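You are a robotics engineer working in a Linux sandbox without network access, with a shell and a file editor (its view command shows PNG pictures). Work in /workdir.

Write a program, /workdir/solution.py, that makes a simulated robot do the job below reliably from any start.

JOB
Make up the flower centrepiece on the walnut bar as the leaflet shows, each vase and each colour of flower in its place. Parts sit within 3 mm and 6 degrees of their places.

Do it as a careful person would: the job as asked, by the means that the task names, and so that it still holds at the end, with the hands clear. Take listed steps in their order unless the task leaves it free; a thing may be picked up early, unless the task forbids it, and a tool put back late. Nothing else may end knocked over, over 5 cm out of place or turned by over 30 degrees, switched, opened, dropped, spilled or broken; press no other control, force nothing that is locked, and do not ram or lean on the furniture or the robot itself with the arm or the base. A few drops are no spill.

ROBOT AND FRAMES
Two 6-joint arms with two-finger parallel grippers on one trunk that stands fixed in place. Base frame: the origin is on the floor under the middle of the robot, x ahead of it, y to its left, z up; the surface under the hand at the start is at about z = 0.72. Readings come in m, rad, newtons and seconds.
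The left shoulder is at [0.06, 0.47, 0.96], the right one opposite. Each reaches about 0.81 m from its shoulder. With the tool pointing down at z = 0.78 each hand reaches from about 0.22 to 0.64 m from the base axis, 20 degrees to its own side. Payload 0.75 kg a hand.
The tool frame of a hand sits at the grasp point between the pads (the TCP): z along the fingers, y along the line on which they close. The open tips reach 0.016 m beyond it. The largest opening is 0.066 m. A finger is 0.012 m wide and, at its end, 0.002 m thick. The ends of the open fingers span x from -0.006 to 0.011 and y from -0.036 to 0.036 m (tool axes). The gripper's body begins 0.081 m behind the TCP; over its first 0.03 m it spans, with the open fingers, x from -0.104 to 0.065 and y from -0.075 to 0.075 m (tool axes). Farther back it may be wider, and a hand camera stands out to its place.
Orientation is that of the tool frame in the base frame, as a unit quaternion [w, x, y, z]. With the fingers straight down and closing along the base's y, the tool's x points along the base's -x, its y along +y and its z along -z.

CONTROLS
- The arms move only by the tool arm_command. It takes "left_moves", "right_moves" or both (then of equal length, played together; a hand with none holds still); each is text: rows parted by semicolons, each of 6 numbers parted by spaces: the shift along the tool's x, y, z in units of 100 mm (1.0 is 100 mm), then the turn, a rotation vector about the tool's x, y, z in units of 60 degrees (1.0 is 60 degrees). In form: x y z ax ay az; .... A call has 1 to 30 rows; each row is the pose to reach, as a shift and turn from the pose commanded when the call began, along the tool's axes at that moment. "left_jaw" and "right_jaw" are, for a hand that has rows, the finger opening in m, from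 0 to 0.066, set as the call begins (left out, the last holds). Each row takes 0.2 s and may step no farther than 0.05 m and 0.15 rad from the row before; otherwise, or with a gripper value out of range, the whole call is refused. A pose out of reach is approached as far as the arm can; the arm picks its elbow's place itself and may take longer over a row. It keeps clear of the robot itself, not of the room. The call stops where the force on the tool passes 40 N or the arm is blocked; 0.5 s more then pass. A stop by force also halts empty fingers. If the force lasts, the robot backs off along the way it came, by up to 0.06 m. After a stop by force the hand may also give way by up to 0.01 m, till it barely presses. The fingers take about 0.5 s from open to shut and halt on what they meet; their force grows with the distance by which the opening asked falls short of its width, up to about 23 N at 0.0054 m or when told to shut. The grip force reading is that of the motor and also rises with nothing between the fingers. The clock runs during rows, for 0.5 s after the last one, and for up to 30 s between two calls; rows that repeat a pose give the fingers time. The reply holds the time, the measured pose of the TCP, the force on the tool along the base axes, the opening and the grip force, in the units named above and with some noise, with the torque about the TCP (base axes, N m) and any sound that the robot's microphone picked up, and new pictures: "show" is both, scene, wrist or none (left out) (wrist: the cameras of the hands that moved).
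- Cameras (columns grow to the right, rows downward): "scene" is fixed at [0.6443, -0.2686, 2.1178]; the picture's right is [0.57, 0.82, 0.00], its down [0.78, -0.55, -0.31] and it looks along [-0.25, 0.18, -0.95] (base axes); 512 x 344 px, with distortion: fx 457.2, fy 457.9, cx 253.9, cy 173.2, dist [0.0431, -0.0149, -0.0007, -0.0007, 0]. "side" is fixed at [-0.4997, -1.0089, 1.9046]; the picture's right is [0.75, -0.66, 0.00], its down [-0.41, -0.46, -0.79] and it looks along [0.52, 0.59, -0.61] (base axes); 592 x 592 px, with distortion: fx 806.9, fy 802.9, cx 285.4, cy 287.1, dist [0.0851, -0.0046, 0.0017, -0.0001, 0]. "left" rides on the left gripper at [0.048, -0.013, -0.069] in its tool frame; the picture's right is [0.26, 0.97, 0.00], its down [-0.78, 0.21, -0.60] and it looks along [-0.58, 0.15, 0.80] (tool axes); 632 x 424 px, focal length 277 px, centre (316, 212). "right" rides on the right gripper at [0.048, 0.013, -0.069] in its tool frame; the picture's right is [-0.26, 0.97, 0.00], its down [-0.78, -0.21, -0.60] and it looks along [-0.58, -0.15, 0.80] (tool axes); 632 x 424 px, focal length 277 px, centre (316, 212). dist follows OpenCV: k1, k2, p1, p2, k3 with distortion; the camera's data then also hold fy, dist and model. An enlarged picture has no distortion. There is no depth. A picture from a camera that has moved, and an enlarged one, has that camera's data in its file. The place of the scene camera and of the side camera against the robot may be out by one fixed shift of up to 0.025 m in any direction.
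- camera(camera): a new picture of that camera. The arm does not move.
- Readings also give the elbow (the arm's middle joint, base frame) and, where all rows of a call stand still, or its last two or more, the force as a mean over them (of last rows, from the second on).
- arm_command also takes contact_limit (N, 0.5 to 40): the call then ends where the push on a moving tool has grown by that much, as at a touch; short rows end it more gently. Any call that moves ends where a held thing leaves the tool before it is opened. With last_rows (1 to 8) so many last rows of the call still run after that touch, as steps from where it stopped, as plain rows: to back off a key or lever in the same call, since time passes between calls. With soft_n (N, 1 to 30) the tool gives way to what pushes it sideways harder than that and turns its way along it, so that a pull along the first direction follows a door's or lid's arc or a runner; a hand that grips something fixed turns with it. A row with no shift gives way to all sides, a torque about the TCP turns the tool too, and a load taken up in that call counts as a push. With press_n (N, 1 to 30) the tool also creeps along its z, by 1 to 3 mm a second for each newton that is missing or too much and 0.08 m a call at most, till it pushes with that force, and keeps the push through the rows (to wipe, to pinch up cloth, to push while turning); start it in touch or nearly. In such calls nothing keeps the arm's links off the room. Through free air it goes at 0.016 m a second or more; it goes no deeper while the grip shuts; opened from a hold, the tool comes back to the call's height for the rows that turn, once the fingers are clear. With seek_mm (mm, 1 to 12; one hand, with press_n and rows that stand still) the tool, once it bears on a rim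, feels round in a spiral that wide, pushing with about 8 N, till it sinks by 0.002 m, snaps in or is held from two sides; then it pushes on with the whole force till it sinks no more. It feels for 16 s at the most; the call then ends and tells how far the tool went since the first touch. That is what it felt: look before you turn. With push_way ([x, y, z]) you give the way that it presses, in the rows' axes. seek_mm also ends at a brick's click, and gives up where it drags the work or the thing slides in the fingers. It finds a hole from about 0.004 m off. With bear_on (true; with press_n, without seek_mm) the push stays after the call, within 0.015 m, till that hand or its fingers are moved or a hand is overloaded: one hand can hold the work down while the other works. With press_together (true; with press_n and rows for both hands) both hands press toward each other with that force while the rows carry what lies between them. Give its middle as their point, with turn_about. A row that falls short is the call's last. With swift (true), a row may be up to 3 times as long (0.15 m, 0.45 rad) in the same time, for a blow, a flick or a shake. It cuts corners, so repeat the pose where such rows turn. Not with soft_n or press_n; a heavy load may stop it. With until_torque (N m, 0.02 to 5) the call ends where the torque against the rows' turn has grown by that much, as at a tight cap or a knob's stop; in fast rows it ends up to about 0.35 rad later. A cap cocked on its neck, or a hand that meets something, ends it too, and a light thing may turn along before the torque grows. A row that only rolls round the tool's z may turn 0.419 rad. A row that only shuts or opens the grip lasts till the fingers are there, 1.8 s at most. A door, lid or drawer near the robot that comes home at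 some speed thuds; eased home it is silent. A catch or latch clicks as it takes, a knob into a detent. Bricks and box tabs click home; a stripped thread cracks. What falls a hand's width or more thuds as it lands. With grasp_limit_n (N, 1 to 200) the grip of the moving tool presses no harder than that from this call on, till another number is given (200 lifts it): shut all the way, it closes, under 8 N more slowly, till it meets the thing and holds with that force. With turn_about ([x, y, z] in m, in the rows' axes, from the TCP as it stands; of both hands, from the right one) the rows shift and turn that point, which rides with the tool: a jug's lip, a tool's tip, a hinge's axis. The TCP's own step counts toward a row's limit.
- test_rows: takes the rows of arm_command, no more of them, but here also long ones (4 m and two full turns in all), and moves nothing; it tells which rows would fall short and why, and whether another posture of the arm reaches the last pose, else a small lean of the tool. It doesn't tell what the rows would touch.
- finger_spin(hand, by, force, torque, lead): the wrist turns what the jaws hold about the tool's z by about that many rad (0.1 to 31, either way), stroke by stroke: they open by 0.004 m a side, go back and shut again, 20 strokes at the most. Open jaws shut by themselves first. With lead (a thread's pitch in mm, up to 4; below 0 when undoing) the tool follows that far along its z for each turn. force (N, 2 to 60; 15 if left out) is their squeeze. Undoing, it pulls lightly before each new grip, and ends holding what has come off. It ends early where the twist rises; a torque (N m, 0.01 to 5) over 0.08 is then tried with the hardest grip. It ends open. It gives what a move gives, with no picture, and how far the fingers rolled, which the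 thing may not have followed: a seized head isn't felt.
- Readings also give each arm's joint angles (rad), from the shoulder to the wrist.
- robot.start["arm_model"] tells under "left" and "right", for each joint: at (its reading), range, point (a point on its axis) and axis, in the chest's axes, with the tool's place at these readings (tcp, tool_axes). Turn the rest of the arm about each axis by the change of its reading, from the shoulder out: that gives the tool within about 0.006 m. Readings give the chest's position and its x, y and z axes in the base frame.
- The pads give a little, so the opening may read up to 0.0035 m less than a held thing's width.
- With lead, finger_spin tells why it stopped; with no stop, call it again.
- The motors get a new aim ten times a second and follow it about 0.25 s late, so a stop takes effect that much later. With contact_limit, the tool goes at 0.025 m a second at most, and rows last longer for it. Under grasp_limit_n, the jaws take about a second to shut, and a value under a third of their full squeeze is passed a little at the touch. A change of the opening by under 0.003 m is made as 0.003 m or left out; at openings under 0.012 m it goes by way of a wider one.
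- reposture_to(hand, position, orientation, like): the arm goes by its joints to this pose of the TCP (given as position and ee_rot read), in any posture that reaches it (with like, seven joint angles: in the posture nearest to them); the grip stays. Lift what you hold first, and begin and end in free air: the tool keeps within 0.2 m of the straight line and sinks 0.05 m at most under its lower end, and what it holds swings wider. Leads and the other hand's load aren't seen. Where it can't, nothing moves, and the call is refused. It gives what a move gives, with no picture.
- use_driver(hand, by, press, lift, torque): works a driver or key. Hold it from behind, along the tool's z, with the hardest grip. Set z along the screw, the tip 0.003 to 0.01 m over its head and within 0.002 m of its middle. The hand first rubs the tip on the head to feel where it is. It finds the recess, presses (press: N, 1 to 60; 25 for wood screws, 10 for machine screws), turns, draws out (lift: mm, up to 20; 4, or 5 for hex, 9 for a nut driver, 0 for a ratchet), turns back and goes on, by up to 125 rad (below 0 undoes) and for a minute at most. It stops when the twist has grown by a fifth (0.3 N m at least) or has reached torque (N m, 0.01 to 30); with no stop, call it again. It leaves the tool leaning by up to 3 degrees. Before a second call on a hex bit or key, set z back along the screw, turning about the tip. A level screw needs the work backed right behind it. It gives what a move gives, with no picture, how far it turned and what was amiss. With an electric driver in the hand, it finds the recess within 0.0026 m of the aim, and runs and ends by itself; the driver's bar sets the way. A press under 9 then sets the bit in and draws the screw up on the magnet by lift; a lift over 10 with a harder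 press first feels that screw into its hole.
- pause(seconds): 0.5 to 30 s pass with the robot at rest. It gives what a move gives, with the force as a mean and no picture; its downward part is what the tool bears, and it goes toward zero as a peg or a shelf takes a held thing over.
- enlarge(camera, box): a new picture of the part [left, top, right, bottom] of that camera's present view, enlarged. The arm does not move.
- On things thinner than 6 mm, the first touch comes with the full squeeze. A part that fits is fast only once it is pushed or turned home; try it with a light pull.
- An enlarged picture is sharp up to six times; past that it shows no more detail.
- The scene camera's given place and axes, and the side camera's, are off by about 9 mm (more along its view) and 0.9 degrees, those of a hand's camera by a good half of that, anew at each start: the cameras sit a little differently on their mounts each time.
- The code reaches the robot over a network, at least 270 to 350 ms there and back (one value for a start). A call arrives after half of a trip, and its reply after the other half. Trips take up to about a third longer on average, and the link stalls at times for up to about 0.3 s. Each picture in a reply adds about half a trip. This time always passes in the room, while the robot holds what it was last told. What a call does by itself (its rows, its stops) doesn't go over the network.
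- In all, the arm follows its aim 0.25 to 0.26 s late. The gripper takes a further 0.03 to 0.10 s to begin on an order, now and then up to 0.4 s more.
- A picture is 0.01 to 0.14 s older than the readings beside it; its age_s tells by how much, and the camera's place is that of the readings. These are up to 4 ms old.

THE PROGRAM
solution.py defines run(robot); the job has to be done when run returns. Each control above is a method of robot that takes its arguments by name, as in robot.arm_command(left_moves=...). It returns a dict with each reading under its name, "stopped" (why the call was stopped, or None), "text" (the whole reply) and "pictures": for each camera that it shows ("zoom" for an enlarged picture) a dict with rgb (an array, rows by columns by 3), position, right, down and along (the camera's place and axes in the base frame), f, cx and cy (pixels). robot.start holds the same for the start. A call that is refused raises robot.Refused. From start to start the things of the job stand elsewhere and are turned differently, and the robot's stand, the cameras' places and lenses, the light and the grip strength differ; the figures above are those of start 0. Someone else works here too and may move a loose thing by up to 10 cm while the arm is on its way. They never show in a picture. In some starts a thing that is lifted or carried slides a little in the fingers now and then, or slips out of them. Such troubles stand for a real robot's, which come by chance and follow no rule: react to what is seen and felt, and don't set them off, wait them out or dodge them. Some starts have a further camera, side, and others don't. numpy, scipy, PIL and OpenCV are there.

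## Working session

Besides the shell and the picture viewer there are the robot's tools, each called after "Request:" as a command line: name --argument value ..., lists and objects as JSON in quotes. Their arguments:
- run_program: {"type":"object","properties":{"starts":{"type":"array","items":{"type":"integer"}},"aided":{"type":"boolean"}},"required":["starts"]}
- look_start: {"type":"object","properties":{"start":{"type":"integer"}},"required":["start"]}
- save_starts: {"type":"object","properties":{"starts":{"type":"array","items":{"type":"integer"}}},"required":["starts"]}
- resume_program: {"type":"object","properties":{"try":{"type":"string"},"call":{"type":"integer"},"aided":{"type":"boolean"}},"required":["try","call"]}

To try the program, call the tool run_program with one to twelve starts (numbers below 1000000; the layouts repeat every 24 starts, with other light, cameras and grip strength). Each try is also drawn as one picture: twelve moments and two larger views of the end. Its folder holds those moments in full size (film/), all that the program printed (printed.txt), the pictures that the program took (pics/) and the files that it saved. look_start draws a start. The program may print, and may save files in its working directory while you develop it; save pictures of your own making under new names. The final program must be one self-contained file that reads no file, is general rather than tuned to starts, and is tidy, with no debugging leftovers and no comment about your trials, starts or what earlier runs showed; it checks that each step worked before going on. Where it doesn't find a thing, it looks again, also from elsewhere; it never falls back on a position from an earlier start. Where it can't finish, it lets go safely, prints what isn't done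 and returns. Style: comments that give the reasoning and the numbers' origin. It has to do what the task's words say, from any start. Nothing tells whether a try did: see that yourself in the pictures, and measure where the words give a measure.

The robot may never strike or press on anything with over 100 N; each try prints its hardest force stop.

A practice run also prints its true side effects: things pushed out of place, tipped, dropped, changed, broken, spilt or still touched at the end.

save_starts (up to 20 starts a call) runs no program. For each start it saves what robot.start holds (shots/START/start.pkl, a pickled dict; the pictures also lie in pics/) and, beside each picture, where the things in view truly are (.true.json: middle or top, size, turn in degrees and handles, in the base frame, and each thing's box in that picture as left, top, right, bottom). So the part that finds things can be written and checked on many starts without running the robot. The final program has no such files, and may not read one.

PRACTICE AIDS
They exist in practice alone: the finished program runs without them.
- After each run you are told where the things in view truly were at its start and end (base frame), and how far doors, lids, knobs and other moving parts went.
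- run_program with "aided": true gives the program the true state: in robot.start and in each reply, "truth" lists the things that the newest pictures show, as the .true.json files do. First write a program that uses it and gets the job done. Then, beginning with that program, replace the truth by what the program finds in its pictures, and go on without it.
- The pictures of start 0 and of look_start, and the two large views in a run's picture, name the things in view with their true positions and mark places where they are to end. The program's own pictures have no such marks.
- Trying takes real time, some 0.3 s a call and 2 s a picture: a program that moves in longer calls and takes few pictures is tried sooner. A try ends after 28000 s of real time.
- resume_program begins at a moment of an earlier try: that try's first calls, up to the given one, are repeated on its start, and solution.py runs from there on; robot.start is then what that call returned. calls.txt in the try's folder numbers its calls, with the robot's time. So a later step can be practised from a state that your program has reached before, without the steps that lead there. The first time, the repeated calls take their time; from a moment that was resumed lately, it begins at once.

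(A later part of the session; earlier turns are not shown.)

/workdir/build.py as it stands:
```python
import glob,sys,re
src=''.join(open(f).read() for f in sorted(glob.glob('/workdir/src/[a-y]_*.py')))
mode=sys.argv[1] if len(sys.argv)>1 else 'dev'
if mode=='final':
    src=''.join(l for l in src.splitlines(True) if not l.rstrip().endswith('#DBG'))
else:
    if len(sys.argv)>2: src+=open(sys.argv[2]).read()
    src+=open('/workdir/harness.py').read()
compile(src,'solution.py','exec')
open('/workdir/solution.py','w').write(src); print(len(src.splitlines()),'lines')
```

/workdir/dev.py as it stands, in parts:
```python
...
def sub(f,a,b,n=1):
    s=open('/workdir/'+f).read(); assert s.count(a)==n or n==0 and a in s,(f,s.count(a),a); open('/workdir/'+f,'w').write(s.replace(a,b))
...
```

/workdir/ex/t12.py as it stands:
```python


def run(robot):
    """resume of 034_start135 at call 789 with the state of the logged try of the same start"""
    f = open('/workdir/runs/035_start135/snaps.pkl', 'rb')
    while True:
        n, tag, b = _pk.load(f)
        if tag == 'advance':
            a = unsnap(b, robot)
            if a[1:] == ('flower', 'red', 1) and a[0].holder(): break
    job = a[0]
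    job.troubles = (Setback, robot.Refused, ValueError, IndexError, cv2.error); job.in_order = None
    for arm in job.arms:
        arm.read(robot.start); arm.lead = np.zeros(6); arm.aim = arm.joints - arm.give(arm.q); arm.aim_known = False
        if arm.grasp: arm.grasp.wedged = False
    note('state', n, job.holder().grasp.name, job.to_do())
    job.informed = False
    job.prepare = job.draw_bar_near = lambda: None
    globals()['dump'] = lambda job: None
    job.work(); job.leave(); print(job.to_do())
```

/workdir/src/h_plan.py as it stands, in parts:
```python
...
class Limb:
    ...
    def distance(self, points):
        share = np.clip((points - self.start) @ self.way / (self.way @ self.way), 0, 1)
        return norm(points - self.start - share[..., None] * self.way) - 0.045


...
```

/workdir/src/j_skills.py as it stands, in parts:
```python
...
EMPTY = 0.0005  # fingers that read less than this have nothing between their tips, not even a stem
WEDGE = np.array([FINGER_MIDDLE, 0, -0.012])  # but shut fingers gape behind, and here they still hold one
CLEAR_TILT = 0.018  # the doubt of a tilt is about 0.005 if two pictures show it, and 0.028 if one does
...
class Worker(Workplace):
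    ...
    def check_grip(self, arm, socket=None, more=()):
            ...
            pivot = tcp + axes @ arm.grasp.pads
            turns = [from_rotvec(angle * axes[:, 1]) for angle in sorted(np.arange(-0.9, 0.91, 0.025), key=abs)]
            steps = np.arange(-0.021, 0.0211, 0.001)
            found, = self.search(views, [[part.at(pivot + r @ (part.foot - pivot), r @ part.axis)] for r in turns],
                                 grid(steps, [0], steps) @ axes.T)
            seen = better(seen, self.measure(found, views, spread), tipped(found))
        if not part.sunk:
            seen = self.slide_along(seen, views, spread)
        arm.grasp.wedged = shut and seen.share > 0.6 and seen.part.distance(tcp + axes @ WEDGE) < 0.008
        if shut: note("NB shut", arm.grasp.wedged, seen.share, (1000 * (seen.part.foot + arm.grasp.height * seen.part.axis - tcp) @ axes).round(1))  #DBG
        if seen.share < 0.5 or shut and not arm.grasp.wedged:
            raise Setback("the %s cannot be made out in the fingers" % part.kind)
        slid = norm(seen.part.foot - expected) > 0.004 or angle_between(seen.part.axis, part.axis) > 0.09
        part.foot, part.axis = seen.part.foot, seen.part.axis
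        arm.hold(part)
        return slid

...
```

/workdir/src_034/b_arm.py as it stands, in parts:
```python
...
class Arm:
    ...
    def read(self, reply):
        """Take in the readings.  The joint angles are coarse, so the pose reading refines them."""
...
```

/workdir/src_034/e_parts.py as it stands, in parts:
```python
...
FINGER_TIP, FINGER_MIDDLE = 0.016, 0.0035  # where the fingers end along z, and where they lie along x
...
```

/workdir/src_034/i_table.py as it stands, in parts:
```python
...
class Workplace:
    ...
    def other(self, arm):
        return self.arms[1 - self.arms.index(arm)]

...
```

Request:
resume_program --try "runs/034_start135" --call 789 --aided true

```text
start 135: the program ran to its end; ended at 1916 s after 1 calls; force stops 0; side effects: centre red1 is still touched; picture: runs/037_start135/film.png
truly, at the start (base frame, m): walnut bar middle [0.506, 0.02, 0.735], turned -97.0 degrees; short bud vase middle [0.519, 0.371, 0.757], turned -61.0 degrees; chrysanthemum middle [0.473, -0.293, 0.795], turned -94.0 degrees; tall bud vase middle [0.614, 0.386, 0.772], turned -97.0 degrees; chrysanthemum middle [0.526, -0.355, 0.795], turned -94.0 degrees; short bud vase middle [0.463, 0.391, 0.757], turned -69.0 degrees; chrysanthemum middle [0.417, -0.289, 0.795], turned -94.0 degrees; tall bud vase middle [0.516, 0.323, 0.772], turned -102.0 degrees; chrysanthemum middle [0.412, -0.347, 0.795], turned -94.0 degrees; short bud vase middle [0.579, 0.263, 0.757], turned -60.0 degrees; chrysanthemum middle [0.583, -0.359, 0.795], turned -94.0 degrees; tall bud vase middle [0.467, 0.315, 0.772], turned -100.0 degrees; chrysanthemum middle [0.587, -0.301, 0.795], turned -94.0 degrees; short bud vase middle [0.472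, 0.255, 0.757], turned -94.0 degrees; chrysanthemum middle [0.469, -0.351, 0.795], turned -94.0 degrees; candle cup middle [0.373, 0.098, 0.737], turned -100.0 degrees
truly, at the end (base frame, m): walnut bar middle [0.506, 0.02, 0.735], turned -97.0 degrees; short bud vase middle [0.527, -0.035, 0.769], turned -126.0 degrees; chrysanthemum middle [0.473, -0.293, 0.795], turned -94.0 degrees; tall bud vase middle [0.52, -0.087, 0.784], turned -125.0 degrees; chrysanthemum middle [0.296, -0.01, 0.861], turned -27.0 degrees; short bud vase middle [0.54, 0.069, 0.769], turned -154.0 degrees; chrysanthemum middle [0.417, -0.289, 0.795], turned -94.0 degrees; tall bud vase middle [0.546, 0.121, 0.784], turned -30.0 degrees; chrysanthemum middle [0.412, -0.347, 0.795], turned -94.0 degrees; short bud vase middle [0.514, -0.138, 0.769], turned -172.0 degrees; chrysanthemum middle [0.583, -0.359, 0.795], turned -94.0 degrees; tall bud vase middle [0.533, 0.017, 0.784], turned -60.0 degrees; chrysanthemum middle [0.538, 0.018, 0.841], turned -21.0 degrees; short bud vase middle [0.552, 0.172, 0.769], turned -98.0 degrees; chrysanthemum middle [0.469, -0.351, 0.795], turned -94.0 degrees; candle cup middle [0.468, -0.08, 0.749], turned -148.0 degrees
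CRASH  ~~~~^^^^^^^^^^^^^^^^^^^^^^^^^^^^^^^^^^^^^^
  File "solution.py", line 2833, in snap
    b = _io.BytesIO(); _Out(b).dump(a); _pk.dump((_S['n'], tag, b.getvalue()), _S['snaps']); _S['snaps'].flush()
                       ~~~~~~~~~~~~^^^
AttributeError: Can't get local object 'run.<locals>.<lambda>'
```

```bash
cd /workdir && sed -i 's/job.prepare = job.draw_bar_near = lambda: None/Job.prepare = Job.draw_bar_near = lambda s: None/' ex/t12.py && python3 build.py dev ex/t12.py; cat runs/037_start135/notes.txt | head -3
```

```text
2835 lines
[0 0s] state 766 ('right', 0.055, 62) [('flower', 'red', 1), ('flower', 'red', 5), ('flower', 'yellow', 0), ('flower', 'yellow', 6), ('flower', 'white', 2), ('flower', 'white', 4)]
[0 0s] Traceback (most recent call last):
  File "solution.py", line 2798, in run
```

Request:
resume_program --try "runs/034_start135" --call 789 --aided true

```text
start 135: the program ran to its end; ended at 2791 s after 396 calls; force stops 0; side effects: none; picture: runs/038_start135/film.png
truly, at the start (base frame, m): walnut bar middle [0.506, 0.02, 0.735], turned -97.0 degrees; short bud vase middle [0.519, 0.371, 0.757], turned -61.0 degrees; chrysanthemum middle [0.473, -0.293, 0.795], turned -94.0 degrees; tall bud vase middle [0.614, 0.386, 0.772], turned -97.0 degrees; chrysanthemum middle [0.526, -0.355, 0.795], turned -94.0 degrees; short bud vase middle [0.463, 0.391, 0.757], turned -69.0 degrees; chrysanthemum middle [0.417, -0.289, 0.795], turned -94.0 degrees; tall bud vase middle [0.516, 0.323, 0.772], turned -102.0 degrees; chrysanthemum middle [0.412, -0.347, 0.795], turned -94.0 degrees; short bud vase middle [0.579, 0.263, 0.757], turned -60.0 degrees; chrysanthemum middle [0.583, -0.359, 0.795], turned -94.0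 degrees; tall bud vase middle [0.467, 0.315, 0.772], turned -100.0 degrees; chrysanthemum middle [0.587, -0.301, 0.795], turned -94.0 degrees; short bud vase middle [0.472, 0.255, 0.757], turned -94.0 degrees; chrysanthemum middle [0.469, -0.351, 0.795], turned -94.0 degrees; candle cup middle [0.373, 0.098, 0.737], turned -100.0 degrees
truly, at the end (base frame, m): walnut bar middle [0.506, 0.02, 0.735], turned -97.0 degrees; short bud vase middle [0.527, -0.035, 0.769], turned -126.0 degrees; chrysanthemum middle [0.509, -0.139, 0.811], turned 138.0 degrees; tall bud vase middle [0.52, -0.087, 0.784], turned -124.0 degrees; chrysanthemum middle [0.55, 0.119, 0.841], turned 9.0 degrees; short bud vase middle [0.54, 0.069, 0.769], turned -154.0 degrees; chrysanthemum middle [0.523, -0.032, 0.811], turned -39.0 degrees; tall bud vase middle [0.546, 0.121, 0.784], turned -30.0 degrees; chrysanthemum middle [0.525, -0.086, 0.841], turned -140.0 degrees; short bud vase middle [0.514, -0.138, 0.769], turned -172.0 degrees; chrysanthemum middle [0.535, 0.071, 0.811], turned -46.0 degrees; tall bud vase middle [0.533, 0.017, 0.784], turned -60.0 degrees; chrysanthemum middle [0.538, 0.018, 0.841], turned -21.0 degrees; short bud vase middle [0.552, 0.172, 0.769], turned -98.0 degrees; chrysanthemum middle [0.549, 0.176, 0.811], turned -66.0 degrees; candle cup middle [0.468, -0.08, 0.749], turned -148.0 degrees
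[]
```

```bash
cd /workdir && head -40 runs/038_start135/notes.txt | cut -c1-170; python3 ex/sum.py 038 800
```

```text
[0 0s] state 766 ('right', 0.055, 62) [('flower', 'red', 1), ('flower', 'red', 5), ('flower', 'yellow', 0), ('flower', 'yellow', 6), ('flower', 'white', 2), ('flower', 'w
[0 0s] === plan flower red 1 held 0.9348 direct 0.0000 relay 0.9348
[0 0s] way right 0.7800 0.0408
[1 1920s] way left 0.7800 0.0291
[1 1920s] watch left 0.8260 0.1700 [26.7408 20.    ]
[6 1927s] measure flower [[34, 42], [18, 86]] [ -1.4  -0.5  -1.6   6.  -52.1] 0.36 0.008
[6 1927s] measure flower [[17, 36], [23, 89]] [ -0.3  -0.2  -0.9   8.6 -37.1] 0.32 0.008
[6 1927s] measure flower [[38, 42], [84, 97]] [-0.6  0.5 -2.  -9.8 -4.1] 0.88 0.006
[6 1927s] measure flower [[38, 42], [84, 97]] [-0.6  0.5 -2.  -9.8 -4.1] 0.88 0.006
[6 1927s] slide along -6.0000
[6 1927s] measure flower [[41, 42], [90, 92]] [-0.  -0.1 -1.   0.5  3.3] 0.98 0.006
[6 1927s] NB shut True 0.9776 [ 7.1  0.2 -1.5]
[6 1927s] REPLAN
[6 1927s] === plan flower red 1 held 0.9348 direct 0.0000 relay 0.9348
[6 1927s] way right 0.8700 0.0060
[7 1938s] way left 0.9900 0.0059
[7 1938s] watch left 0.2021 0.1700 [162.7909  20.    ]
[13 1954s] measure flower [[39, 40], [81, 82]] [ 0.6  0.4 -0.8  6.6  8.6] 0.98 0.005
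[13 1954s] NB shut True 0.9836 [ 7.8 -0.3 -0.9]
[14 1956s] hand over 1.0635 ('left', 0.126, 30) ('right', 0.055, 62) [0. 0. 1.]
[15 1957s] way left 0.9300 0.0079
[20 1968s] measure flower [[40, 41], [55, 66], [99, 100]] [-0.3  0.3 -0.   1.   2.9] 0.94 0.003
[20 1968s] NB shut True 0.9372 [ 7.7 -0.1 -0.6]
[29 1981s] shut [ 0.4 -1.1 -0.4] 0.0396
[31 1985s] === plan flower red 1 held 0.9348 direct 0.9345 relay 0.0000
[31 1985s] way left 0.7800 0.0153
[32 1992s] way right 0.7800 0.0136
[32 1992s] watch right 0.7040 0.2600 [-11.0142  28.    ]
[37 2001s] align 72 89 [ 0.3  1.  -1.2] [[0.0, 0.0, 0.0], [-0.1, -0.3, 0.1]]
[37 2001s] measure flower [[89, 99], [102, 108]] [  0.9   2.2   2.1  -6.5 -18.6] 0.92 0.003
[37 2001s] REPLAN
[37 2001s] === plan flower red 1 held 0.9348 direct 0.9347 relay 0.0000
[37 2001s] way left 0.7800 0.0272
[38 2006s] way right 0.7800 0.0271
[38 2006s] watch right 0.7523 0.2600 [-10.9951  28.    ]
[43 2012s] align 71 86 [ 0.2  0.7 -0.8] [[0.0, 0.0, 0.0], [-0.1, -0.2, 0.2]]
[43 2012s] measure flower [[90, 98], [108, 116]] [-0.5 -0.3 -0.2  1.1 -0.8] 0.93 0.003
[43 2012s] insert flower 1 left 0 [-0.72  0.53  1.13  0.32  1.04 -0.68]
[47 2018s] align 90 102 [-0.3  0.3 -1.3] [[0.0, 0.0, 0.0], [0.1, -0.1, 0.1]]
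[47 2018s] measure flower [[83, 97], [108, 116]] [-0.1  0.1  0.   1.5  2.5] 0.90 0.003
start135 <shut True 0.9776 [ 7.1  0.2 -1.5]@6> R@6 <shut True 0.9836 [ 7.8 -0.3 -0.9]@13> H <shut True 0.9372 [ 7.7 -0.1 -0.6]@20> R@37 fl1 2.2d fl5 3.1d H fl0 2.6d fl6 3.9d H fl2 3.8d fl4 3.5d <inspect@316> 2.7d 2.0d 3.9d 3.4d 4.0d 3.3d 3.8d 
   TRUTH 16 ch0:6/3 ch1:4/2 ch2:6/4 ch3:4/4 ch4:5/4 ch5:4/3 ch6:6/4 | 2790s sim, 508 real
```

```bash
cd /workdir && python3 - <<'E'
import dev
dev.sub('src/j_skills.py','WEDGE = np.array([FINGER_MIDDLE, 0, -0.012])','WEDGE = np.array([FINGER_MIDDLE, 0, -0.008])')
dev.sub('src/j_skills.py','seen.part.distance(tcp + axes @ WEDGE) < 0.008','seen.part.distance(tcp + axes @ WEDGE) < 0.012')
E
cp -r src src_038; cat ex/t11.py; cat ex/sum2.py; grep -h "NB lost" runs/03[1235]_*/notes.txt runs/02[78]_*/notes.txt
```

```text
# mini job in which each kind is dropped once on its way
_MINI = [('tall', None, 3), ('short', None, 2), ('cup', None, 8), ('tealight', None, 8), ('flower', 'red', 3), ('flower', 'white', 2)]
def _to_do(self):
    done = [(part.kind, part.place) for part in self.parts if part.seated]
    return [s for s in _MINI if (s[0], s[2]) not in done]
Job.to_do = _to_do
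_travel = Workplace.travel
def _slippery(self, arm, goal, jaw=None):
    D = self.__dict__.setdefault('_d', [np.random.default_rng(int(abs(self.robot.start['left_position'][0]) * 1e4)), set()])
    p = arm.held
    if p and (p.kind, p.colour) not in D[1] and not self.other(arm).held:
        D[1].add((p.kind, p.colour))
        spare, path = self.way(arm, goal, arm.width)
        arm.follow(path[:max(2, int(len(path) * D[0].uniform(.1, .8)))])
        arm.set_jaw(arm.grasp.thickness + .008); arm.set_jaw(JAW_MAX)
        note('NB DROP', p.colour or p.kind, arm.carried().foot.round(2)); self.robot.pause(seconds=3)
        arm.width = 0.0
        raise Setback('drop')
    return _travel(self, arm, goal, jaw)
Workplace.travel = _slippery
_survey = Job.survey
def _told(self):
    if self.upset and 'truth' in self.robot.start:
        self.park(*self.arms)
        T = [t for t in self.robot.camera(camera='scene')['truth'] if t['tilt'] > 15 and 'leaflet' not in t['name'] and 'card' not in t['name']]
        T = str([(t['name'][:5], t['tilt'], t['centre']) for t in T])
        if T != self.__dict__.get('_T', '[]'): note('NB true', T)
        self._T = T
    _survey(self)
Job.survey = _told
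_persist = Job.persist
def _go_on(self, action, done):
    try: _persist(self, action, done)
    except Setback as e:
        if self.bar_at_first is None or not self.to_do(): raise
        step = self.to_do()[0]; note('NB GIVE UP', step); self.leave()
        _MINI.remove(step)
        if step[0] in ('tall', 'short', 'cup'): _MINI[:] = [s for s in _MINI if s[2] != step[2]]
        gone = [p for p in self.parts if p.stray]
        for i, (k, c, places) in enumerate(STEPS):
            if (k, c) in missing(self.parts): STEPS[i] = (k, c, places[:-1])
Job.persist = _go_on
MOST_SETBACKS = 6
LAST_TILTS = (9,)
Job.review = lambda *a: None
FRESH_TILT = 10
# terse summary for drop tests
import sys,subprocess,re
t=subprocess.run(['python3','/workdir/ex/sum.py',sys.argv[1],'99999'],capture_output=True,text=True).stdout
t=re.sub(r'\{drop@\d+\} <lost [^>]*> ','',t); t=re.sub(r'<true [^>]*> ?','',t); t=re.sub(r'<hunt [^>]*> ','',t); t=re.sub(r'<mouth (\d\.\d)\d*@\d+>',r'm\1',t)
t=re.sub(r'<DROP (\w+) [^>]*@(\d+)>',r'\n  D \1@\2',t)
t=re.sub(r'<stray \w+ \[(.*?)\] \[.* (\S+)\] 0?(\S{3})\S*@(\d+)>'.replace('.* ','[^]]*? '),lambda m:'s(%s)'%m[3] if float(m[3])<.66 else 's(%s %s %s@%s)'%(' '.join(m[1].split()),m[2],m[3],m[4]),t)
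t=re.sub(r'(\{[^}@]*)@(\d+)\}(?: \1@\d+\})+',r'\1@\2}+',t); t=re.sub(r'\n +TRUTH.*','',t)
print(t)
[543 1349s] NB lost cup [0.422 0.081 0.772] 0.0000
[626 1464s] NB lost cup [ 0.37  -0.138  0.791] 0.0000
[883 2184s] NB lost flower [ 0.434 -0.368  0.763] 0.0000
[579 1456s] NB lost cup [ 0.347 -0.069  0.773] 0.0000
[132 354s] NB lost tall [0.608 0.304 0.808] 0.0000
[783 1934s] NB lost tealight [ 0.363 -0.096  0.79 ] 0.0000
[935 2435s] NB lost cup [ 0.5   -0.195  0.79 ] 0.0000
[877 2166s] NB lost flower [0.421 0.043 0.857] 0.0000
[290 696s] NB lost short [0.512 0.369 0.836] 0.0000
[1133 2753s] NB lost flower [0.497 0.279 0.944] 0.0000
[287 758s] NB lost short [0.464 0.306 0.735] 0.0000
[1717 4935s] NB lost flower [0.299 0.105 0.731] 0.0000
```

```bash
cd /workdir && python3 - <<'E'
s=open('ex/t11.py').read()
s=s.replace("""[('tall', None, 3), ('short', None, 2), ('cup', None, 8), ('tealight', None, 8), ('flower', 'red', 3), ('flower', 'white', 2)]""","""[('tall', None, 3), ('short', None, 0), ('short', None, 4), ('flower', 'red', 3), ('flower', 'yellow', 0), ('flower', 'white', 4)]""")
s=s.replace("if p and (p.kind, p.colour) not in D[1] and not self.other(arm).held:","if p and p.kind == 'flower' and (p.kind, p.colour) not in D[1] and not self.other(arm).held and (p.colour != 'yellow' or arm.side == 'left'):")
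s=s.replace("D[0].uniform(.1, .8)","D[0].uniform(0, .35 if p.colour == 'red' else .7)")
s=s.replace("MOST_SETBACKS = 6","MOST_SETBACKS = 8")
open('ex/t13.py','w').write(s)
E
python3 build.py dev ex/t13.py
```

```text
2863 lines
```

Request:
run_program --starts '[152,153,154,155,156,157,158,159,160,161]' --aided true

```text
start 152: the program ran to its end; ended at 1517 s after 556 calls; force stops 0; side effects: none; picture: runs/039_start152/film.png
truly, at the start (base frame, m): walnut bar middle [0.488, -0.03, 0.735], turned -102.0 degrees; short bud vase middle [0.463, 0.37, 0.757], turned -74.0 degrees; chrysanthemum middle [0.43, -0.302, 0.795], turned -86.0 degrees; tall bud vase middle [0.584, 0.334, 0.772], turned -65.0 degrees; chrysanthemum middle [0.491, -0.356, 0.795], turned -86.0 degrees; short bud vase middle [0.447, 0.309, 0.757], turned -80.0 degrees; chrysanthemum middle [0.373, -0.305, 0.795], turned -86.0 degrees; tall bud vase middle [0.379, 0.208, 0.772], turned -127.0 degrees; chrysanthemum middle [0.377, -0.363, 0.795], turned -86.0 degrees; short bud vase middle [0.45, 0.262, 0.757], turned -112.0 degrees; chrysanthemum middle [0.548, -0.353, 0.795], turned -86.0 degrees; tall bud vase middle [0.548, 0.205, 0.772], turned -97.0 degrees; chrysanthemum middle [0.544, -0.295, 0.795], turned -86.0 degrees; short bud vase middle [0.462, 0.203, 0.757], turned -103.0 degrees; chrysanthemum middle [0.434, -0.36, 0.795], turned -86.0 degrees; candle cup middle [0.301, 0.007, 0.737], turned -119.0 degrees
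truly, at the end (base frame, m): walnut bar middle [0.488, -0.03, 0.735], turned -102.0 degrees; short bud vase middle [0.463, 0.37, 0.757], turned -74.0 degrees; chrysanthemum middle [0.544, 0.116, 0.811], turned 55.0 degrees; tall bud vase middle [0.584, 0.334, 0.772], turned -65.0 degrees; chrysanthemum middle [0.488, -0.357, 0.795], turned -86.0 degrees; short bud vase middle [0.447, 0.309, 0.757], turned -80.0 degrees; chrysanthemum middle [0.5, -0.085, 0.811], turned 97.0 degrees; tall bud vase middle [0.516, -0.035, 0.784], turned 105.0 degrees; chrysanthemum middle [0.52, -0.034, 0.841], turned -153.0 degrees; short bud vase middle [0.549, 0.117, 0.769], turned -49.0 degrees; chrysanthemum middle [0.55, -0.348, 0.795], turned -81.0 degrees; tall bud vase middle [0.548, 0.205, 0.772], turned -97.0 degrees; chrysanthemum middle [0.611, -0.296, 0.732], turned -157.0 degrees; short bud vase middle [0.504, -0.087, 0.769], turned 28.0 degrees; chrysanthemum middle [0.434, -0.36, 0.795], turned -86.0 degrees; candle cup middle [0.301, 0.007, 0.737], turned -119.0 degrees
The centrepiece is made up.

start 153: the program ran to its end; ended at 1407 s after 556 calls; force stops 0; side effects: centre white1 on the floor; picture: runs/039_start153/film.png
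truly, at the start (base frame, m): walnut bar middle [0.55, 0.026, 0.735], turned -88.0 degrees; short bud vase middle [0.505, 0.413, 0.757], turned -77.0 degrees; chrysanthemum middle [0.536, -0.291, 0.795], turned -86.0 degrees; tall bud vase middle [0.556, 0.435, 0.772], turned -118.0 degrees; chrysanthemum middle [0.597, -0.345, 0.795], turned -86.0 degrees; short bud vase middle [0.413, 0.326, 0.757], turned -92.0 degrees; chrysanthemum middle [0.479, -0.295, 0.795], turned -86.0 degrees; tall bud vase middle [0.443, 0.24, 0.772], turned -67.0 degrees; chrysanthemum middle [0.483, -0.353, 0.795], turned -86.0 degrees; short bud vase middle [0.563, 0.316, 0.757], turned -97.0 degrees; chrysanthemum middle [0.654, -0.342, 0.795], turned -86.0 degrees; tall bud vase middle [0.612, 0.252, 0.772], turned -106.0 degrees; chrysanthemum middle [0.65, -0.284, 0.795], turned -86.0 degrees; short bud vase middle [0.548, 0.258, 0.757], turned -61.0 degrees; chrysanthemum middle [0.54, -0.349, 0.795], turned -86.0 degrees; candle cup middle [0.415, 0.075, 0.737], turned -92.0 degrees
truly, at the end (base frame, m): walnut bar middle [0.55, 0.026, 0.735], turned -88.0 degrees; short bud vase middle [0.58, -0.025, 0.769], turned -169.0 degrees; chrysanthemum middle [0.536, -0.292, 0.795], turned -86.0 degrees; tall bud vase middle [0.556, 0.435, 0.772], turned -118.0 degrees; chrysanthemum middle [0.597, -0.345, 0.795], turned -86.0 degrees; short bud vase middle [0.572, 0.184, 0.769], turned -28.0 degrees; chrysanthemum middle [0.078, -1.337, 0.012], turned 127.0 degrees; tall bud vase middle [0.578, 0.028, 0.784], turned -173.0 degrees; chrysanthemum middle [0.581, 0.024, 0.841], turned -141.0 degrees; short bud vase middle [0.563, 0.316, 0.757], turned -97.0 degrees; chrysanthemum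 middle [0.578, -0.029, 0.811], turned -59.0 degrees; tall bud vase middle [0.612, 0.252, 0.772], turned -106.0 degrees; chrysanthemum middle [0.65, -0.284, 0.795], turned -86.0 degrees; short bud vase middle [0.548, 0.258, 0.757], turned -61.0 degrees; chrysanthemum middle [0.567, 0.183, 0.811], turned -144.0 degrees; candle cup middle [0.415, 0.075, 0.737], turned -92.0 degrees
The centrepiece is made up.

start 154: the program ran to its end; ended at 1655 s after 637 calls; force stops 0; side effects: none; picture: runs/039_start154/film.png
truly, at the start (base frame, m): walnut bar middle [0.474, -0.015, 0.735], turned -100.0 degrees; short bud vase middle [0.467, 0.325, 0.757], turned -89.0 degrees; chrysanthemum middle [0.449, -0.331, 0.795], turned -98.0 degrees; tall bud vase middle [0.593, 0.363, 0.772], turned -84.0 degrees; chrysanthemum middle [0.497, -0.397, 0.795], turned -98.0 degrees; short bud vase middle [0.512, 0.232, 0.757], turned -73.0 degrees; chrysanthemum middle [0.392, -0.324, 0.795], turned -98.0 degrees; tall bud vase middle [0.382, 0.282, 0.772], turned -106.0 degrees; chrysanthemum middle [0.384, -0.381, 0.795], turned -98.0 degrees; short bud vase middle [0.551, 0.317, 0.757], turned -117.0 degrees; chrysanthemum middle [0.554, -0.405, 0.795], turned -98.0 degrees; tall bud vase middle [0.438, 0.263, 0.772], turned -110.0 degrees; chrysanthemum middle [0.562, -0.347, 0.795], turned -98.0 degrees; short bud vase middle [0.411, 0.209, 0.757], turned -89.0 degrees; chrysanthemum middle [0.441, -0.389, 0.795], turned -98.0 degrees; candle cup middle [0.272, -0.006, 0.737], turned -69.0 degrees
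truly, at the end (base frame, m): walnut bar middle [0.474, -0.015, 0.735], turned -100.0 degrees; short bud vase middle [0.467, 0.325, 0.757], turned -89.0 degrees; chrysanthemum middle [0.523, 0.131, 0.811], turned 174.0 degrees; tall bud vase middle [0.501, -0.019, 0.784], turned -93.0 degrees; chrysanthemum middle [0.497, -0.397, 0.795], turned -98.0 degrees; short bud vase middle [0.492, -0.071, 0.769], turned -46.0 degrees; chrysanthemum middle [0.392, -0.324, 0.795], turned -98.0 degrees; tall bud vase middle [0.382, 0.282, 0.772], turned -106.0 degrees; chrysanthemum middle [0.384, -0.381, 0.795], turned -98.0 degrees; short bud vase middle [0.551, 0.317, 0.757], turned -117.0 degrees; chrysanthemum middle [0.487, -0.07, 0.811], turned -57.0 degrees; tall bud vase middle [0.438, 0.263, 0.772], turned -110.0 degrees; chrysanthemum middle [0.505, -0.019, 0.841], turned 40.0 degrees; short bud vase middle [0.528, 0.133, 0.769], turned -117.0 degrees; chrysanthemum middle [0.441, -0.389, 0.795], turned -98.0 degrees; candle cup middle [0.272, -0.006, 0.737], turned -69.0 degrees
The centrepiece is made up.

start 155: the program ran to its end; ended at 1713 s after 624 calls; force stops 0; side effects: none; picture: runs/039_start155/film.png
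truly, at the start (base frame, m): walnut bar middle [0.481, -0.033, 0.735], turned -100.0 degrees; short bud vase middle [0.532, 0.351, 0.757], turned -103.0 degrees; chrysanthemum middle [0.368, -0.295, 0.795], turned -96.0 degrees; tall bud vase middle [0.607, 0.341, 0.772], turned -115.0 degrees; chrysanthemum middle [0.419, -0.358, 0.795], turned -96.0 degrees; short bud vase middle [0.399, 0.383, 0.757], turned -76.0 degrees; chrysanthemum middle [0.312, -0.289, 0.795], turned -96.0 degrees; tall bud vase middle [0.38, 0.252, 0.772], turned -58.0 degrees; chrysanthemum middle [0.306, -0.347, 0.795], turned -96.0 degrees; short bud vase middle [0.511, 0.302, 0.757], turned -56.0 degrees; chrysanthemum middle [0.476, -0.364, 0.795], turned -96.0 degrees; tall bud vase middle [0.497, 0.225, 0.772], turned -54.0 degrees; chrysanthemum middle [0.482, -0.306, 0.795], turned -96.0 degrees; short bud vase middle [0.56, 0.244, 0.757], turned -120.0 degrees; chrysanthemum middle [0.363, -0.353, 0.795], turned -96.0 degrees; candle cup middle [0.299, 0.031, 0.737], turned -114.0 degrees
truly, at the end (base frame, m): walnut bar middle [0.481, -0.033, 0.735], turned -100.0 degrees; short bud vase middle [0.499, -0.089, 0.769], turned -88.0 degrees; chrysanthemum middle [0.531, 0.115, 0.811], turned 11.0 degrees; tall bud vase middle [0.607, 0.341, 0.772], turned -115.0 degrees; chrysanthemum middle [0.419, -0.359, 0.795], turned -95.0 degrees; short bud vase middle [0.536, 0.115, 0.769], turned -20.0 degrees; chrysanthemum middle [0.494, -0.091, 0.811], turned -59.0 degrees; tall bud vase middle [0.508, -0.037, 0.784], turned 178.0 degrees; chrysanthemum middle [0.304, -0.348, 0.795], turned -96.0 degrees; short bud vase middle [0.511, 0.302, 0.757], turned -56.0 degrees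; chrysanthemum middle [0.475, -0.364, 0.795], turned -96.0 degrees; tall bud vase middle [0.497, 0.225, 0.772], turned -54.0 degrees; chrysanthemum middle [0.512, -0.04, 0.841], turned 98.0 degrees; short bud vase middle [0.56, 0.244, 0.757], turned -120.0 degrees; chrysanthemum middle [0.364, -0.354, 0.795], turned -95.0 degrees; candle cup middle [0.299, 0.031, 0.737], turned -114.0 degrees
The centrepiece is made up.

start 156: the program ran to its end; ended at 1774 s after 573 calls; force stops 0; side effects: none; picture: runs/039_start156/film.png
truly, at the start (base frame, m): walnut bar middle [0.502, -0.041, 0.735], turned -98.0 degrees; short bud vase middle [0.448, 0.365, 0.757], turned -94.0 degrees; chrysanthemum middle [0.32, -0.316, 0.795], turned -82.0 degrees; tall bud vase middle [0.402, 0.277, 0.772], turned -72.0 degrees; chrysanthemum middle [0.385, -0.366, 0.795], turned -82.0 degrees; short bud vase middle [0.336, 0.366, 0.757], turned -90.0 degrees; chrysanthemum middle [0.264, -0.324, 0.795], turned -82.0 degrees; tall bud vase middle [0.459, 0.267, 0.772], turned -73.0 degrees; chrysanthemum middle [0.272, -0.382, 0.795], turned -82.0 degrees; short bud vase middle [0.57, 0.239, 0.757], turned -108.0 degrees; chrysanthemum middle [0.441, -0.357, 0.795], turned -82.0 degrees; tall bud vase middle [0.513, 0.221, 0.772], turned -85.0 degrees; chrysanthemum middle [0.433, -0.3, 0.795], turned -82.0 degrees; short bud vase middle [0.414, 0.204, 0.757], turned -109.0 degrees; chrysanthemum middle [0.328, -0.374, 0.795], turned -82.0 degrees; candle cup middle [0.285, 0.032, 0.737], turned -119.0 degrees
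truly, at the end (base frame, m): walnut bar middle [0.502, -0.041, 0.735], turned -98.0 degrees; short bud vase middle [0.448, 0.365, 0.757], turned -94.0 degrees; chrysanthemum middle [0.546, 0.108, 0.811], turned -10.0 degrees; tall bud vase middle [0.53, -0.044, 0.784], turned -139.0 degrees; chrysanthemum middle [0.385, -0.366, 0.795], turned -82.0 degrees; short bud vase middle [0.55, 0.11, 0.769], turned -46.0 degrees; chrysanthemum middle [0.518, -0.097, 0.811], turned 7.0 degrees; tall bud vase middle [0.459, 0.267, 0.772], turned -73.0 degrees; chrysanthemum middle [0.534, -0.042, 0.841], turned -121.0 degrees; short bud vase middle [0.57, 0.239, 0.757], turned -108.0 degrees; chrysanthemum middle [0.439, -0.358, 0.795], turned -82.0 degrees; tall bud vase middle [0.513, 0.221, 0.772], turned -85.0 degrees; chrysanthemum middle [0.419, -0.321, 0.825], turned -56.0 degrees; short bud vase middle [0.522, -0.097, 0.769], turned 37.0 degrees; chrysanthemum middle [0.328, -0.374, 0.795], turned -82.0 degrees; candle cup middle [0.285, 0.032, 0.737], turned -119.0 degrees
The centrepiece is made up.

start 157: the program ran to its end; ended at 2466 s after 740 calls; force stops 0; side effects: centre red2 on the floor; picture: runs/039_start157/film.png
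truly, at the start (base frame, m): walnut bar middle [0.48, -0.052, 0.735], turned -101.0 degrees; short bud vase middle [0.499, 0.363, 0.757], turned -68.0 degrees; chrysanthemum middle [0.366, -0.32, 0.795], turned -87.0 degrees; tall bud vase middle [0.379, 0.276, 0.772], turned -129.0 degrees; chrysanthemum middle [0.426, -0.374, 0.795], turned -87.0 degrees; short bud vase middle [0.326, 0.37, 0.757], turned -117.0 degrees; chrysanthemum middle [0.309, -0.323, 0.795], turned -87.0 degrees; tall bud vase middle [0.381, 0.223, 0.772], turned -128.0 degrees; chrysanthemum middle [0.312, -0.381, 0.795], turned -87.0 degrees; short bud vase middle [0.435, 0.324, 0.757], turned -106.0 degrees; chrysanthemum middle [0.483, -0.371, 0.795], turned -87.0 degrees; tall bud vase middle [0.539, 0.235, 0.772], turned -119.0 degrees; chrysanthemum middle [0.479, -0.313, 0.795], turned -87.0 degrees; short bud vase middle [0.435, 0.218, 0.757], turned -70.0 degrees; chrysanthemum middle [0.369, -0.377, 0.795], turned -87.0 degrees; candle cup middle [0.309, 0.035, 0.737], turned -88.0 degrees
truly, at the end (base frame, m): walnut bar middle [0.48, -0.053, 0.735], turned -101.0 degrees; short bud vase middle [0.499, 0.363, 0.757], turned -68.0 degrees; chrysanthemum middle [0.476, 0.056, 0.799], turned 130.0 degrees; tall bud vase middle [0.379, 0.276, 0.772], turned -129.0 degrees; chrysanthemum middle [0.426, -0.375, 0.795], turned -87.0 degrees; short bud vase middle [0.536, 0.096, 0.769], turned -73.0 degrees; chrysanthemum middle [0.495, -0.113, 0.811], turned -54.0 degrees; tall bud vase middle [0.508, -0.058, 0.784], turned 108.0 degrees; chrysanthemum middle [0.686, -0.741, 0.012], turned -163.0 degrees; short bud vase middle [0.435, 0.324, 0.757], turned -106.0 degrees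; chrysanthemum middle [0.483, -0.371, 0.795], turned -87.0 degrees; tall bud vase middle [0.539, 0.235, 0.772], turned -119.0 degrees; chrysanthemum middle [0.511, -0.062, 0.841], turned -30.0 degrees; short bud vase middle [0.497, -0.109, 0.769], turned 18.0 degrees; chrysanthemum middle [0.532, 0.093, 0.811], turned -116.0 degrees; candle cup middle [0.309, 0.035, 0.737], turned -88.0 degrees
The centrepiece is made up.

start 158: the program ran to its end; ended at 1840 s after 637 calls; force stops 0; side effects: none; picture: runs/039_start158/film.png
truly, at the start (base frame, m): walnut bar middle [0.484, -0.026, 0.735], turned -101.0 degrees; short bud vase middle [0.43, 0.377, 0.757], turned -78.0 degrees; chrysanthemum middle [0.331, -0.302, 0.795], turned -93.0 degrees; tall bud vase middle [0.524, 0.364, 0.772], turned -127.0 degrees; chrysanthemum middle [0.385, -0.363, 0.795], turned -93.0 degrees; short bud vase middle [0.376, 0.284, 0.757], turned -112.0 degrees; chrysanthemum middle [0.274, -0.299, 0.795], turned -93.0 degrees; tall bud vase middle [0.434, 0.264, 0.772], turned -87.0 degrees; chrysanthemum middle [0.271, -0.357, 0.795], turned -93.0 degrees; short bud vase middle [0.571, 0.288, 0.757], turned -67.0 degrees; chrysanthemum middle [0.442, -0.366, 0.795], turned -93.0 degrees; tall bud vase middle [0.535, 0.24, 0.772], turned -82.0 degrees; chrysanthemum middle [0.445, -0.308, 0.795], turned -93.0 degrees; short bud vase middle [0.38, 0.237, 0.757], turned -89.0 degrees; chrysanthemum middle [0.328, -0.36, 0.795], turned -93.0 degrees; candle cup middle [0.313, 0.057, 0.737], turned -84.0 degrees
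truly, at the end (base frame, m): walnut bar middle [0.484, -0.026, 0.735], turned -101.0 degrees; short bud vase middle [0.43, 0.377, 0.757], turned -78.0 degrees; chrysanthemum middle [0.536, 0.12, 0.811], turned 96.0 degrees; tall bud vase middle [0.524, 0.364, 0.772], turned -127.0 degrees; chrysanthemum middle [0.384, -0.364, 0.795], turned -93.0 degrees; short bud vase middle [0.501, -0.082, 0.769], turned 43.0 degrees; chrysanthemum middle [0.274, -0.3, 0.795], turned -93.0 degrees; tall bud vase middle [0.436, 0.271, 0.773], turned -99.0 degrees; chrysanthemum middle [0.271, -0.358, 0.795], turned -93.0 degrees; short bud vase middle [0.571, 0.288, 0.757], turned -67.0 degrees; chrysanthemum middle [0.496, -0.083, 0.811], turned -100.0 degrees; tall bud vase middle [0.511, -0.03, 0.784], turned 162.0 degrees; chrysanthemum middle [0.515, -0.028, 0.841], turned -127.0 degrees; short bud vase middle [0.54, 0.123, 0.769], turned 175.0 degrees; chrysanthemum middle [0.328, -0.361, 0.795], turned -93.0 degrees; candle cup middle [0.313, 0.057, 0.737], turned -84.0 degrees
The centrepiece is made up.

start 159: the program ran to its end; ended at 1798 s after 623 calls; force stops 0; side effects: none; picture: runs/039_start159/film.png
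truly, at the start (base frame, m): walnut bar middle [0.506, 0.02, 0.735], turned -97.0 degrees; short bud vase middle [0.519, 0.371, 0.757], turned -61.0 degrees; chrysanthemum middle [0.473, -0.293, 0.795], turned -94.0 degrees; tall bud vase middle [0.614, 0.386, 0.772], turned -97.0 degrees; chrysanthemum middle [0.526, -0.355, 0.795], turned -94.0 degrees; short bud vase middle [0.463, 0.391, 0.757], turned -69.0 degrees; chrysanthemum middle [0.417, -0.289, 0.795], turned -94.0 degrees; tall bud vase middle [0.516, 0.323, 0.772], turned -102.0 degrees; chrysanthemum middle [0.412, -0.347, 0.795], turned -94.0 degrees; short bud vase middle [0.579, 0.263, 0.757], turned -60.0 degrees; chrysanthemum middle [0.583, -0.359, 0.795], turned -94.0 degrees; tall bud vase middle [0.467, 0.315, 0.772], turned -100.0 degrees; chrysanthemum middle [0.587, -0.301, 0.795], turned -94.0 degrees; short bud vase middle [0.472, 0.255, 0.757], turned -94.0 degrees; chrysanthemum middle [0.469, -0.351, 0.795], turned -94.0 degrees; candle cup middle [0.373, 0.098, 0.737], turned -100.0 degrees
truly, at the end (base frame, m): walnut bar middle [0.506, 0.02, 0.735], turned -97.0 degrees; short bud vase middle [0.519, 0.371, 0.757], turned -61.0 degrees; chrysanthemum middle [0.473, -0.294, 0.795], turned -94.0 degrees; tall bud vase middle [0.614, 0.386, 0.772], turned -97.0 degrees; chrysanthemum middle [0.526, -0.356, 0.795], turned -94.0 degrees; short bud vase middle [0.527, -0.035, 0.769], turned -125.0 degrees; chrysanthemum middle [0.522, -0.036, 0.811], turned 119.0 degrees; tall bud vase middle [0.516, 0.323, 0.772], turned -102.0 degrees; chrysanthemum middle [0.412, -0.348, 0.795], turned -94.0 degrees; short bud vase middle [0.579, 0.263, 0.757], turned -60.0 degrees; chrysanthemum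 middle [0.586, -0.354, 0.795], turned -92.0 degrees; tall bud vase middle [0.533, 0.017, 0.784], turned -133.0 degrees; chrysanthemum middle [0.537, 0.021, 0.841], turned 119.0 degrees; short bud vase middle [0.552, 0.172, 0.769], turned -114.0 degrees; chrysanthemum middle [0.547, 0.172, 0.811], turned -26.0 degrees; candle cup middle [0.373, 0.098, 0.737], turned -100.0 degrees
The centrepiece is made up.

start 160: the program ran to its end; ended at 1560 s after 575 calls; force stops 0; side effects: none; picture: runs/039_start160/film.png
truly, at the start (base frame, m): walnut bar middle [0.481, -0.015, 0.735], turned -79.0 degrees; short bud vase middle [0.43, 0.34, 0.757], turned -77.0 degrees; chrysanthemum middle [0.377, -0.338, 0.795], turned -84.0 degrees; tall bud vase middle [0.603, 0.309, 0.772], turned -57.0 degrees; chrysanthemum middle [0.44, -0.39, 0.795], turned -84.0 degrees; short bud vase middle [0.361, 0.336, 0.757], turned -107.0 degrees; chrysanthemum middle [0.321, -0.344, 0.795], turned -84.0 degrees; tall bud vase middle [0.465, 0.266, 0.772], turned -76.0 degrees; chrysanthemum middle [0.327, -0.402, 0.795], turned -84.0 degrees; short bud vase middle [0.49, 0.328, 0.757], turned -70.0 degrees; chrysanthemum middle [0.497, -0.384, 0.795], turned -84.0 degrees; tall bud vase middle [0.418, 0.267, 0.772], turned -92.0 degrees; chrysanthemum middle [0.491, -0.326, 0.795], turned -84.0 degrees; short bud vase middle [0.393, 0.211, 0.757], turned -99.0 degrees; chrysanthemum middle [0.383, -0.396, 0.795], turned -84.0 degrees; candle cup middle [0.301, 0.051, 0.737], turned -75.0 degrees
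truly, at the end (base frame, m): walnut bar middle [0.481, -0.015, 0.735], turned -79.0 degrees; short bud vase middle [0.43, 0.34, 0.757], turned -77.0 degrees; chrysanthemum middle [0.473, 0.14, 0.811], turned 72.0 degrees; tall bud vase middle [0.603, 0.309, 0.772], turned -57.0 degrees; chrysanthemum middle [0.44, -0.39, 0.795], turned -84.0 degrees; short bud vase middle [0.518, -0.061, 0.769], turned 128.0 degrees; chrysanthemum middle [0.477, -0.373, 0.835], turned -126.0 degrees; tall bud vase middle [0.465, 0.266, 0.772], turned -76.0 degrees; chrysanthemum middle [0.327, -0.402, 0.795], turned -84.0 degrees; short bud vase middle [0.49, 0.328, 0.757], turned -70.0 degrees; chrysanthemum middle [0.52, -0.066, 0.811], turned -130.0 degrees; tall bud vase middle [0.508, -0.009, 0.784], turned -147.0 degrees; chrysanthemum middle [0.512, -0.011, 0.841], turned 10.0 degrees; short bud vase middle [0.477, 0.144, 0.769], turned -74.0 degrees; chrysanthemum middle [0.384, -0.396, 0.795], turned -84.0 degrees; candle cup middle [0.301, 0.051, 0.737], turned -75.0 degrees
The centrepiece is made up.

start 161: the program ran to its end; ended at 1538 s after 568 calls; force stops 0; side effects: none; picture: runs/039_start161/film.png
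truly, at the start (base frame, m): walnut bar middle [0.509, -0.049, 0.735], turned -86.0 degrees; short bud vase middle [0.372, 0.226, 0.757], turned -91.0 degrees; chrysanthemum middle [0.451, -0.335, 0.795], turned -123.0 degrees; tall bud vase middle [0.533, 0.389, 0.772], turned -87.0 degrees; chrysanthemum middle [0.467, -0.415, 0.795], turned -123.0 degrees; short bud vase middle [0.402, 0.373, 0.757], turned -112.0 degrees; chrysanthemum middle [0.404, -0.304, 0.795], turned -123.0 degrees; tall bud vase middle [0.438, 0.25, 0.772], turned -91.0 degrees; chrysanthemum middle [0.372, -0.352, 0.795], turned -123.0 degrees; short bud vase middle [0.455, 0.3, 0.757], turned -96.0 degrees; chrysanthemum middle [0.515, -0.446, 0.795], turned -123.0 degrees; tall bud vase middle [0.555, 0.233, 0.772], turned -87.0 degrees; chrysanthemum middle [0.547, -0.398, 0.795], turned -123.0 degrees; short bud vase middle [0.491, 0.234, 0.757], turned -75.0 degrees; chrysanthemum middle [0.419, -0.384, 0.795], turned -123.0 degrees; candle cup middle [0.379, 0.0, 0.737], turned -65.0 degrees
truly, at the end (base frame, m): walnut bar middle [0.509, -0.049, 0.735], turned -86.0 degrees; short bud vase middle [0.524, 0.109, 0.769], turned -160.0 degrees; chrysanthemum middle [0.453, -0.337, 0.795], turned -122.0 degrees; tall bud vase middle [0.536, -0.046, 0.784], turned -69.0 degrees; chrysanthemum middle [0.467, -0.415, 0.795], turned -123.0 degrees; short bud vase middle [0.402, 0.373, 0.757], turned -112.0 degrees; chrysanthemum middle [0.536, -0.098, 0.811], turned -119.0 degrees; tall bud vase middle [0.438, 0.25, 0.772], turned -91.0 degrees; chrysanthemum middle [0.378, -0.349, 0.795], turned -101.0 degrees; short bud vase middle [0.54, -0.099, 0.769], turned -88.0 degrees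; chrysanthemum middle [0.515, -0.447, 0.795], turned -123.0 degrees; tall bud vase middle [0.555, 0.233, 0.772], turned -87.0 degrees; chrysanthemum middle [0.54, -0.045, 0.841], turned -25.0 degrees; short bud vase middle [0.491, 0.234, 0.757], turned -75.0 degrees; chrysanthemum middle [0.52, 0.107, 0.811], turned 52.0 degrees; candle cup middle [0.379, 0.0, 0.737], turned -65.0 degrees
The centrepiece is made up.
```

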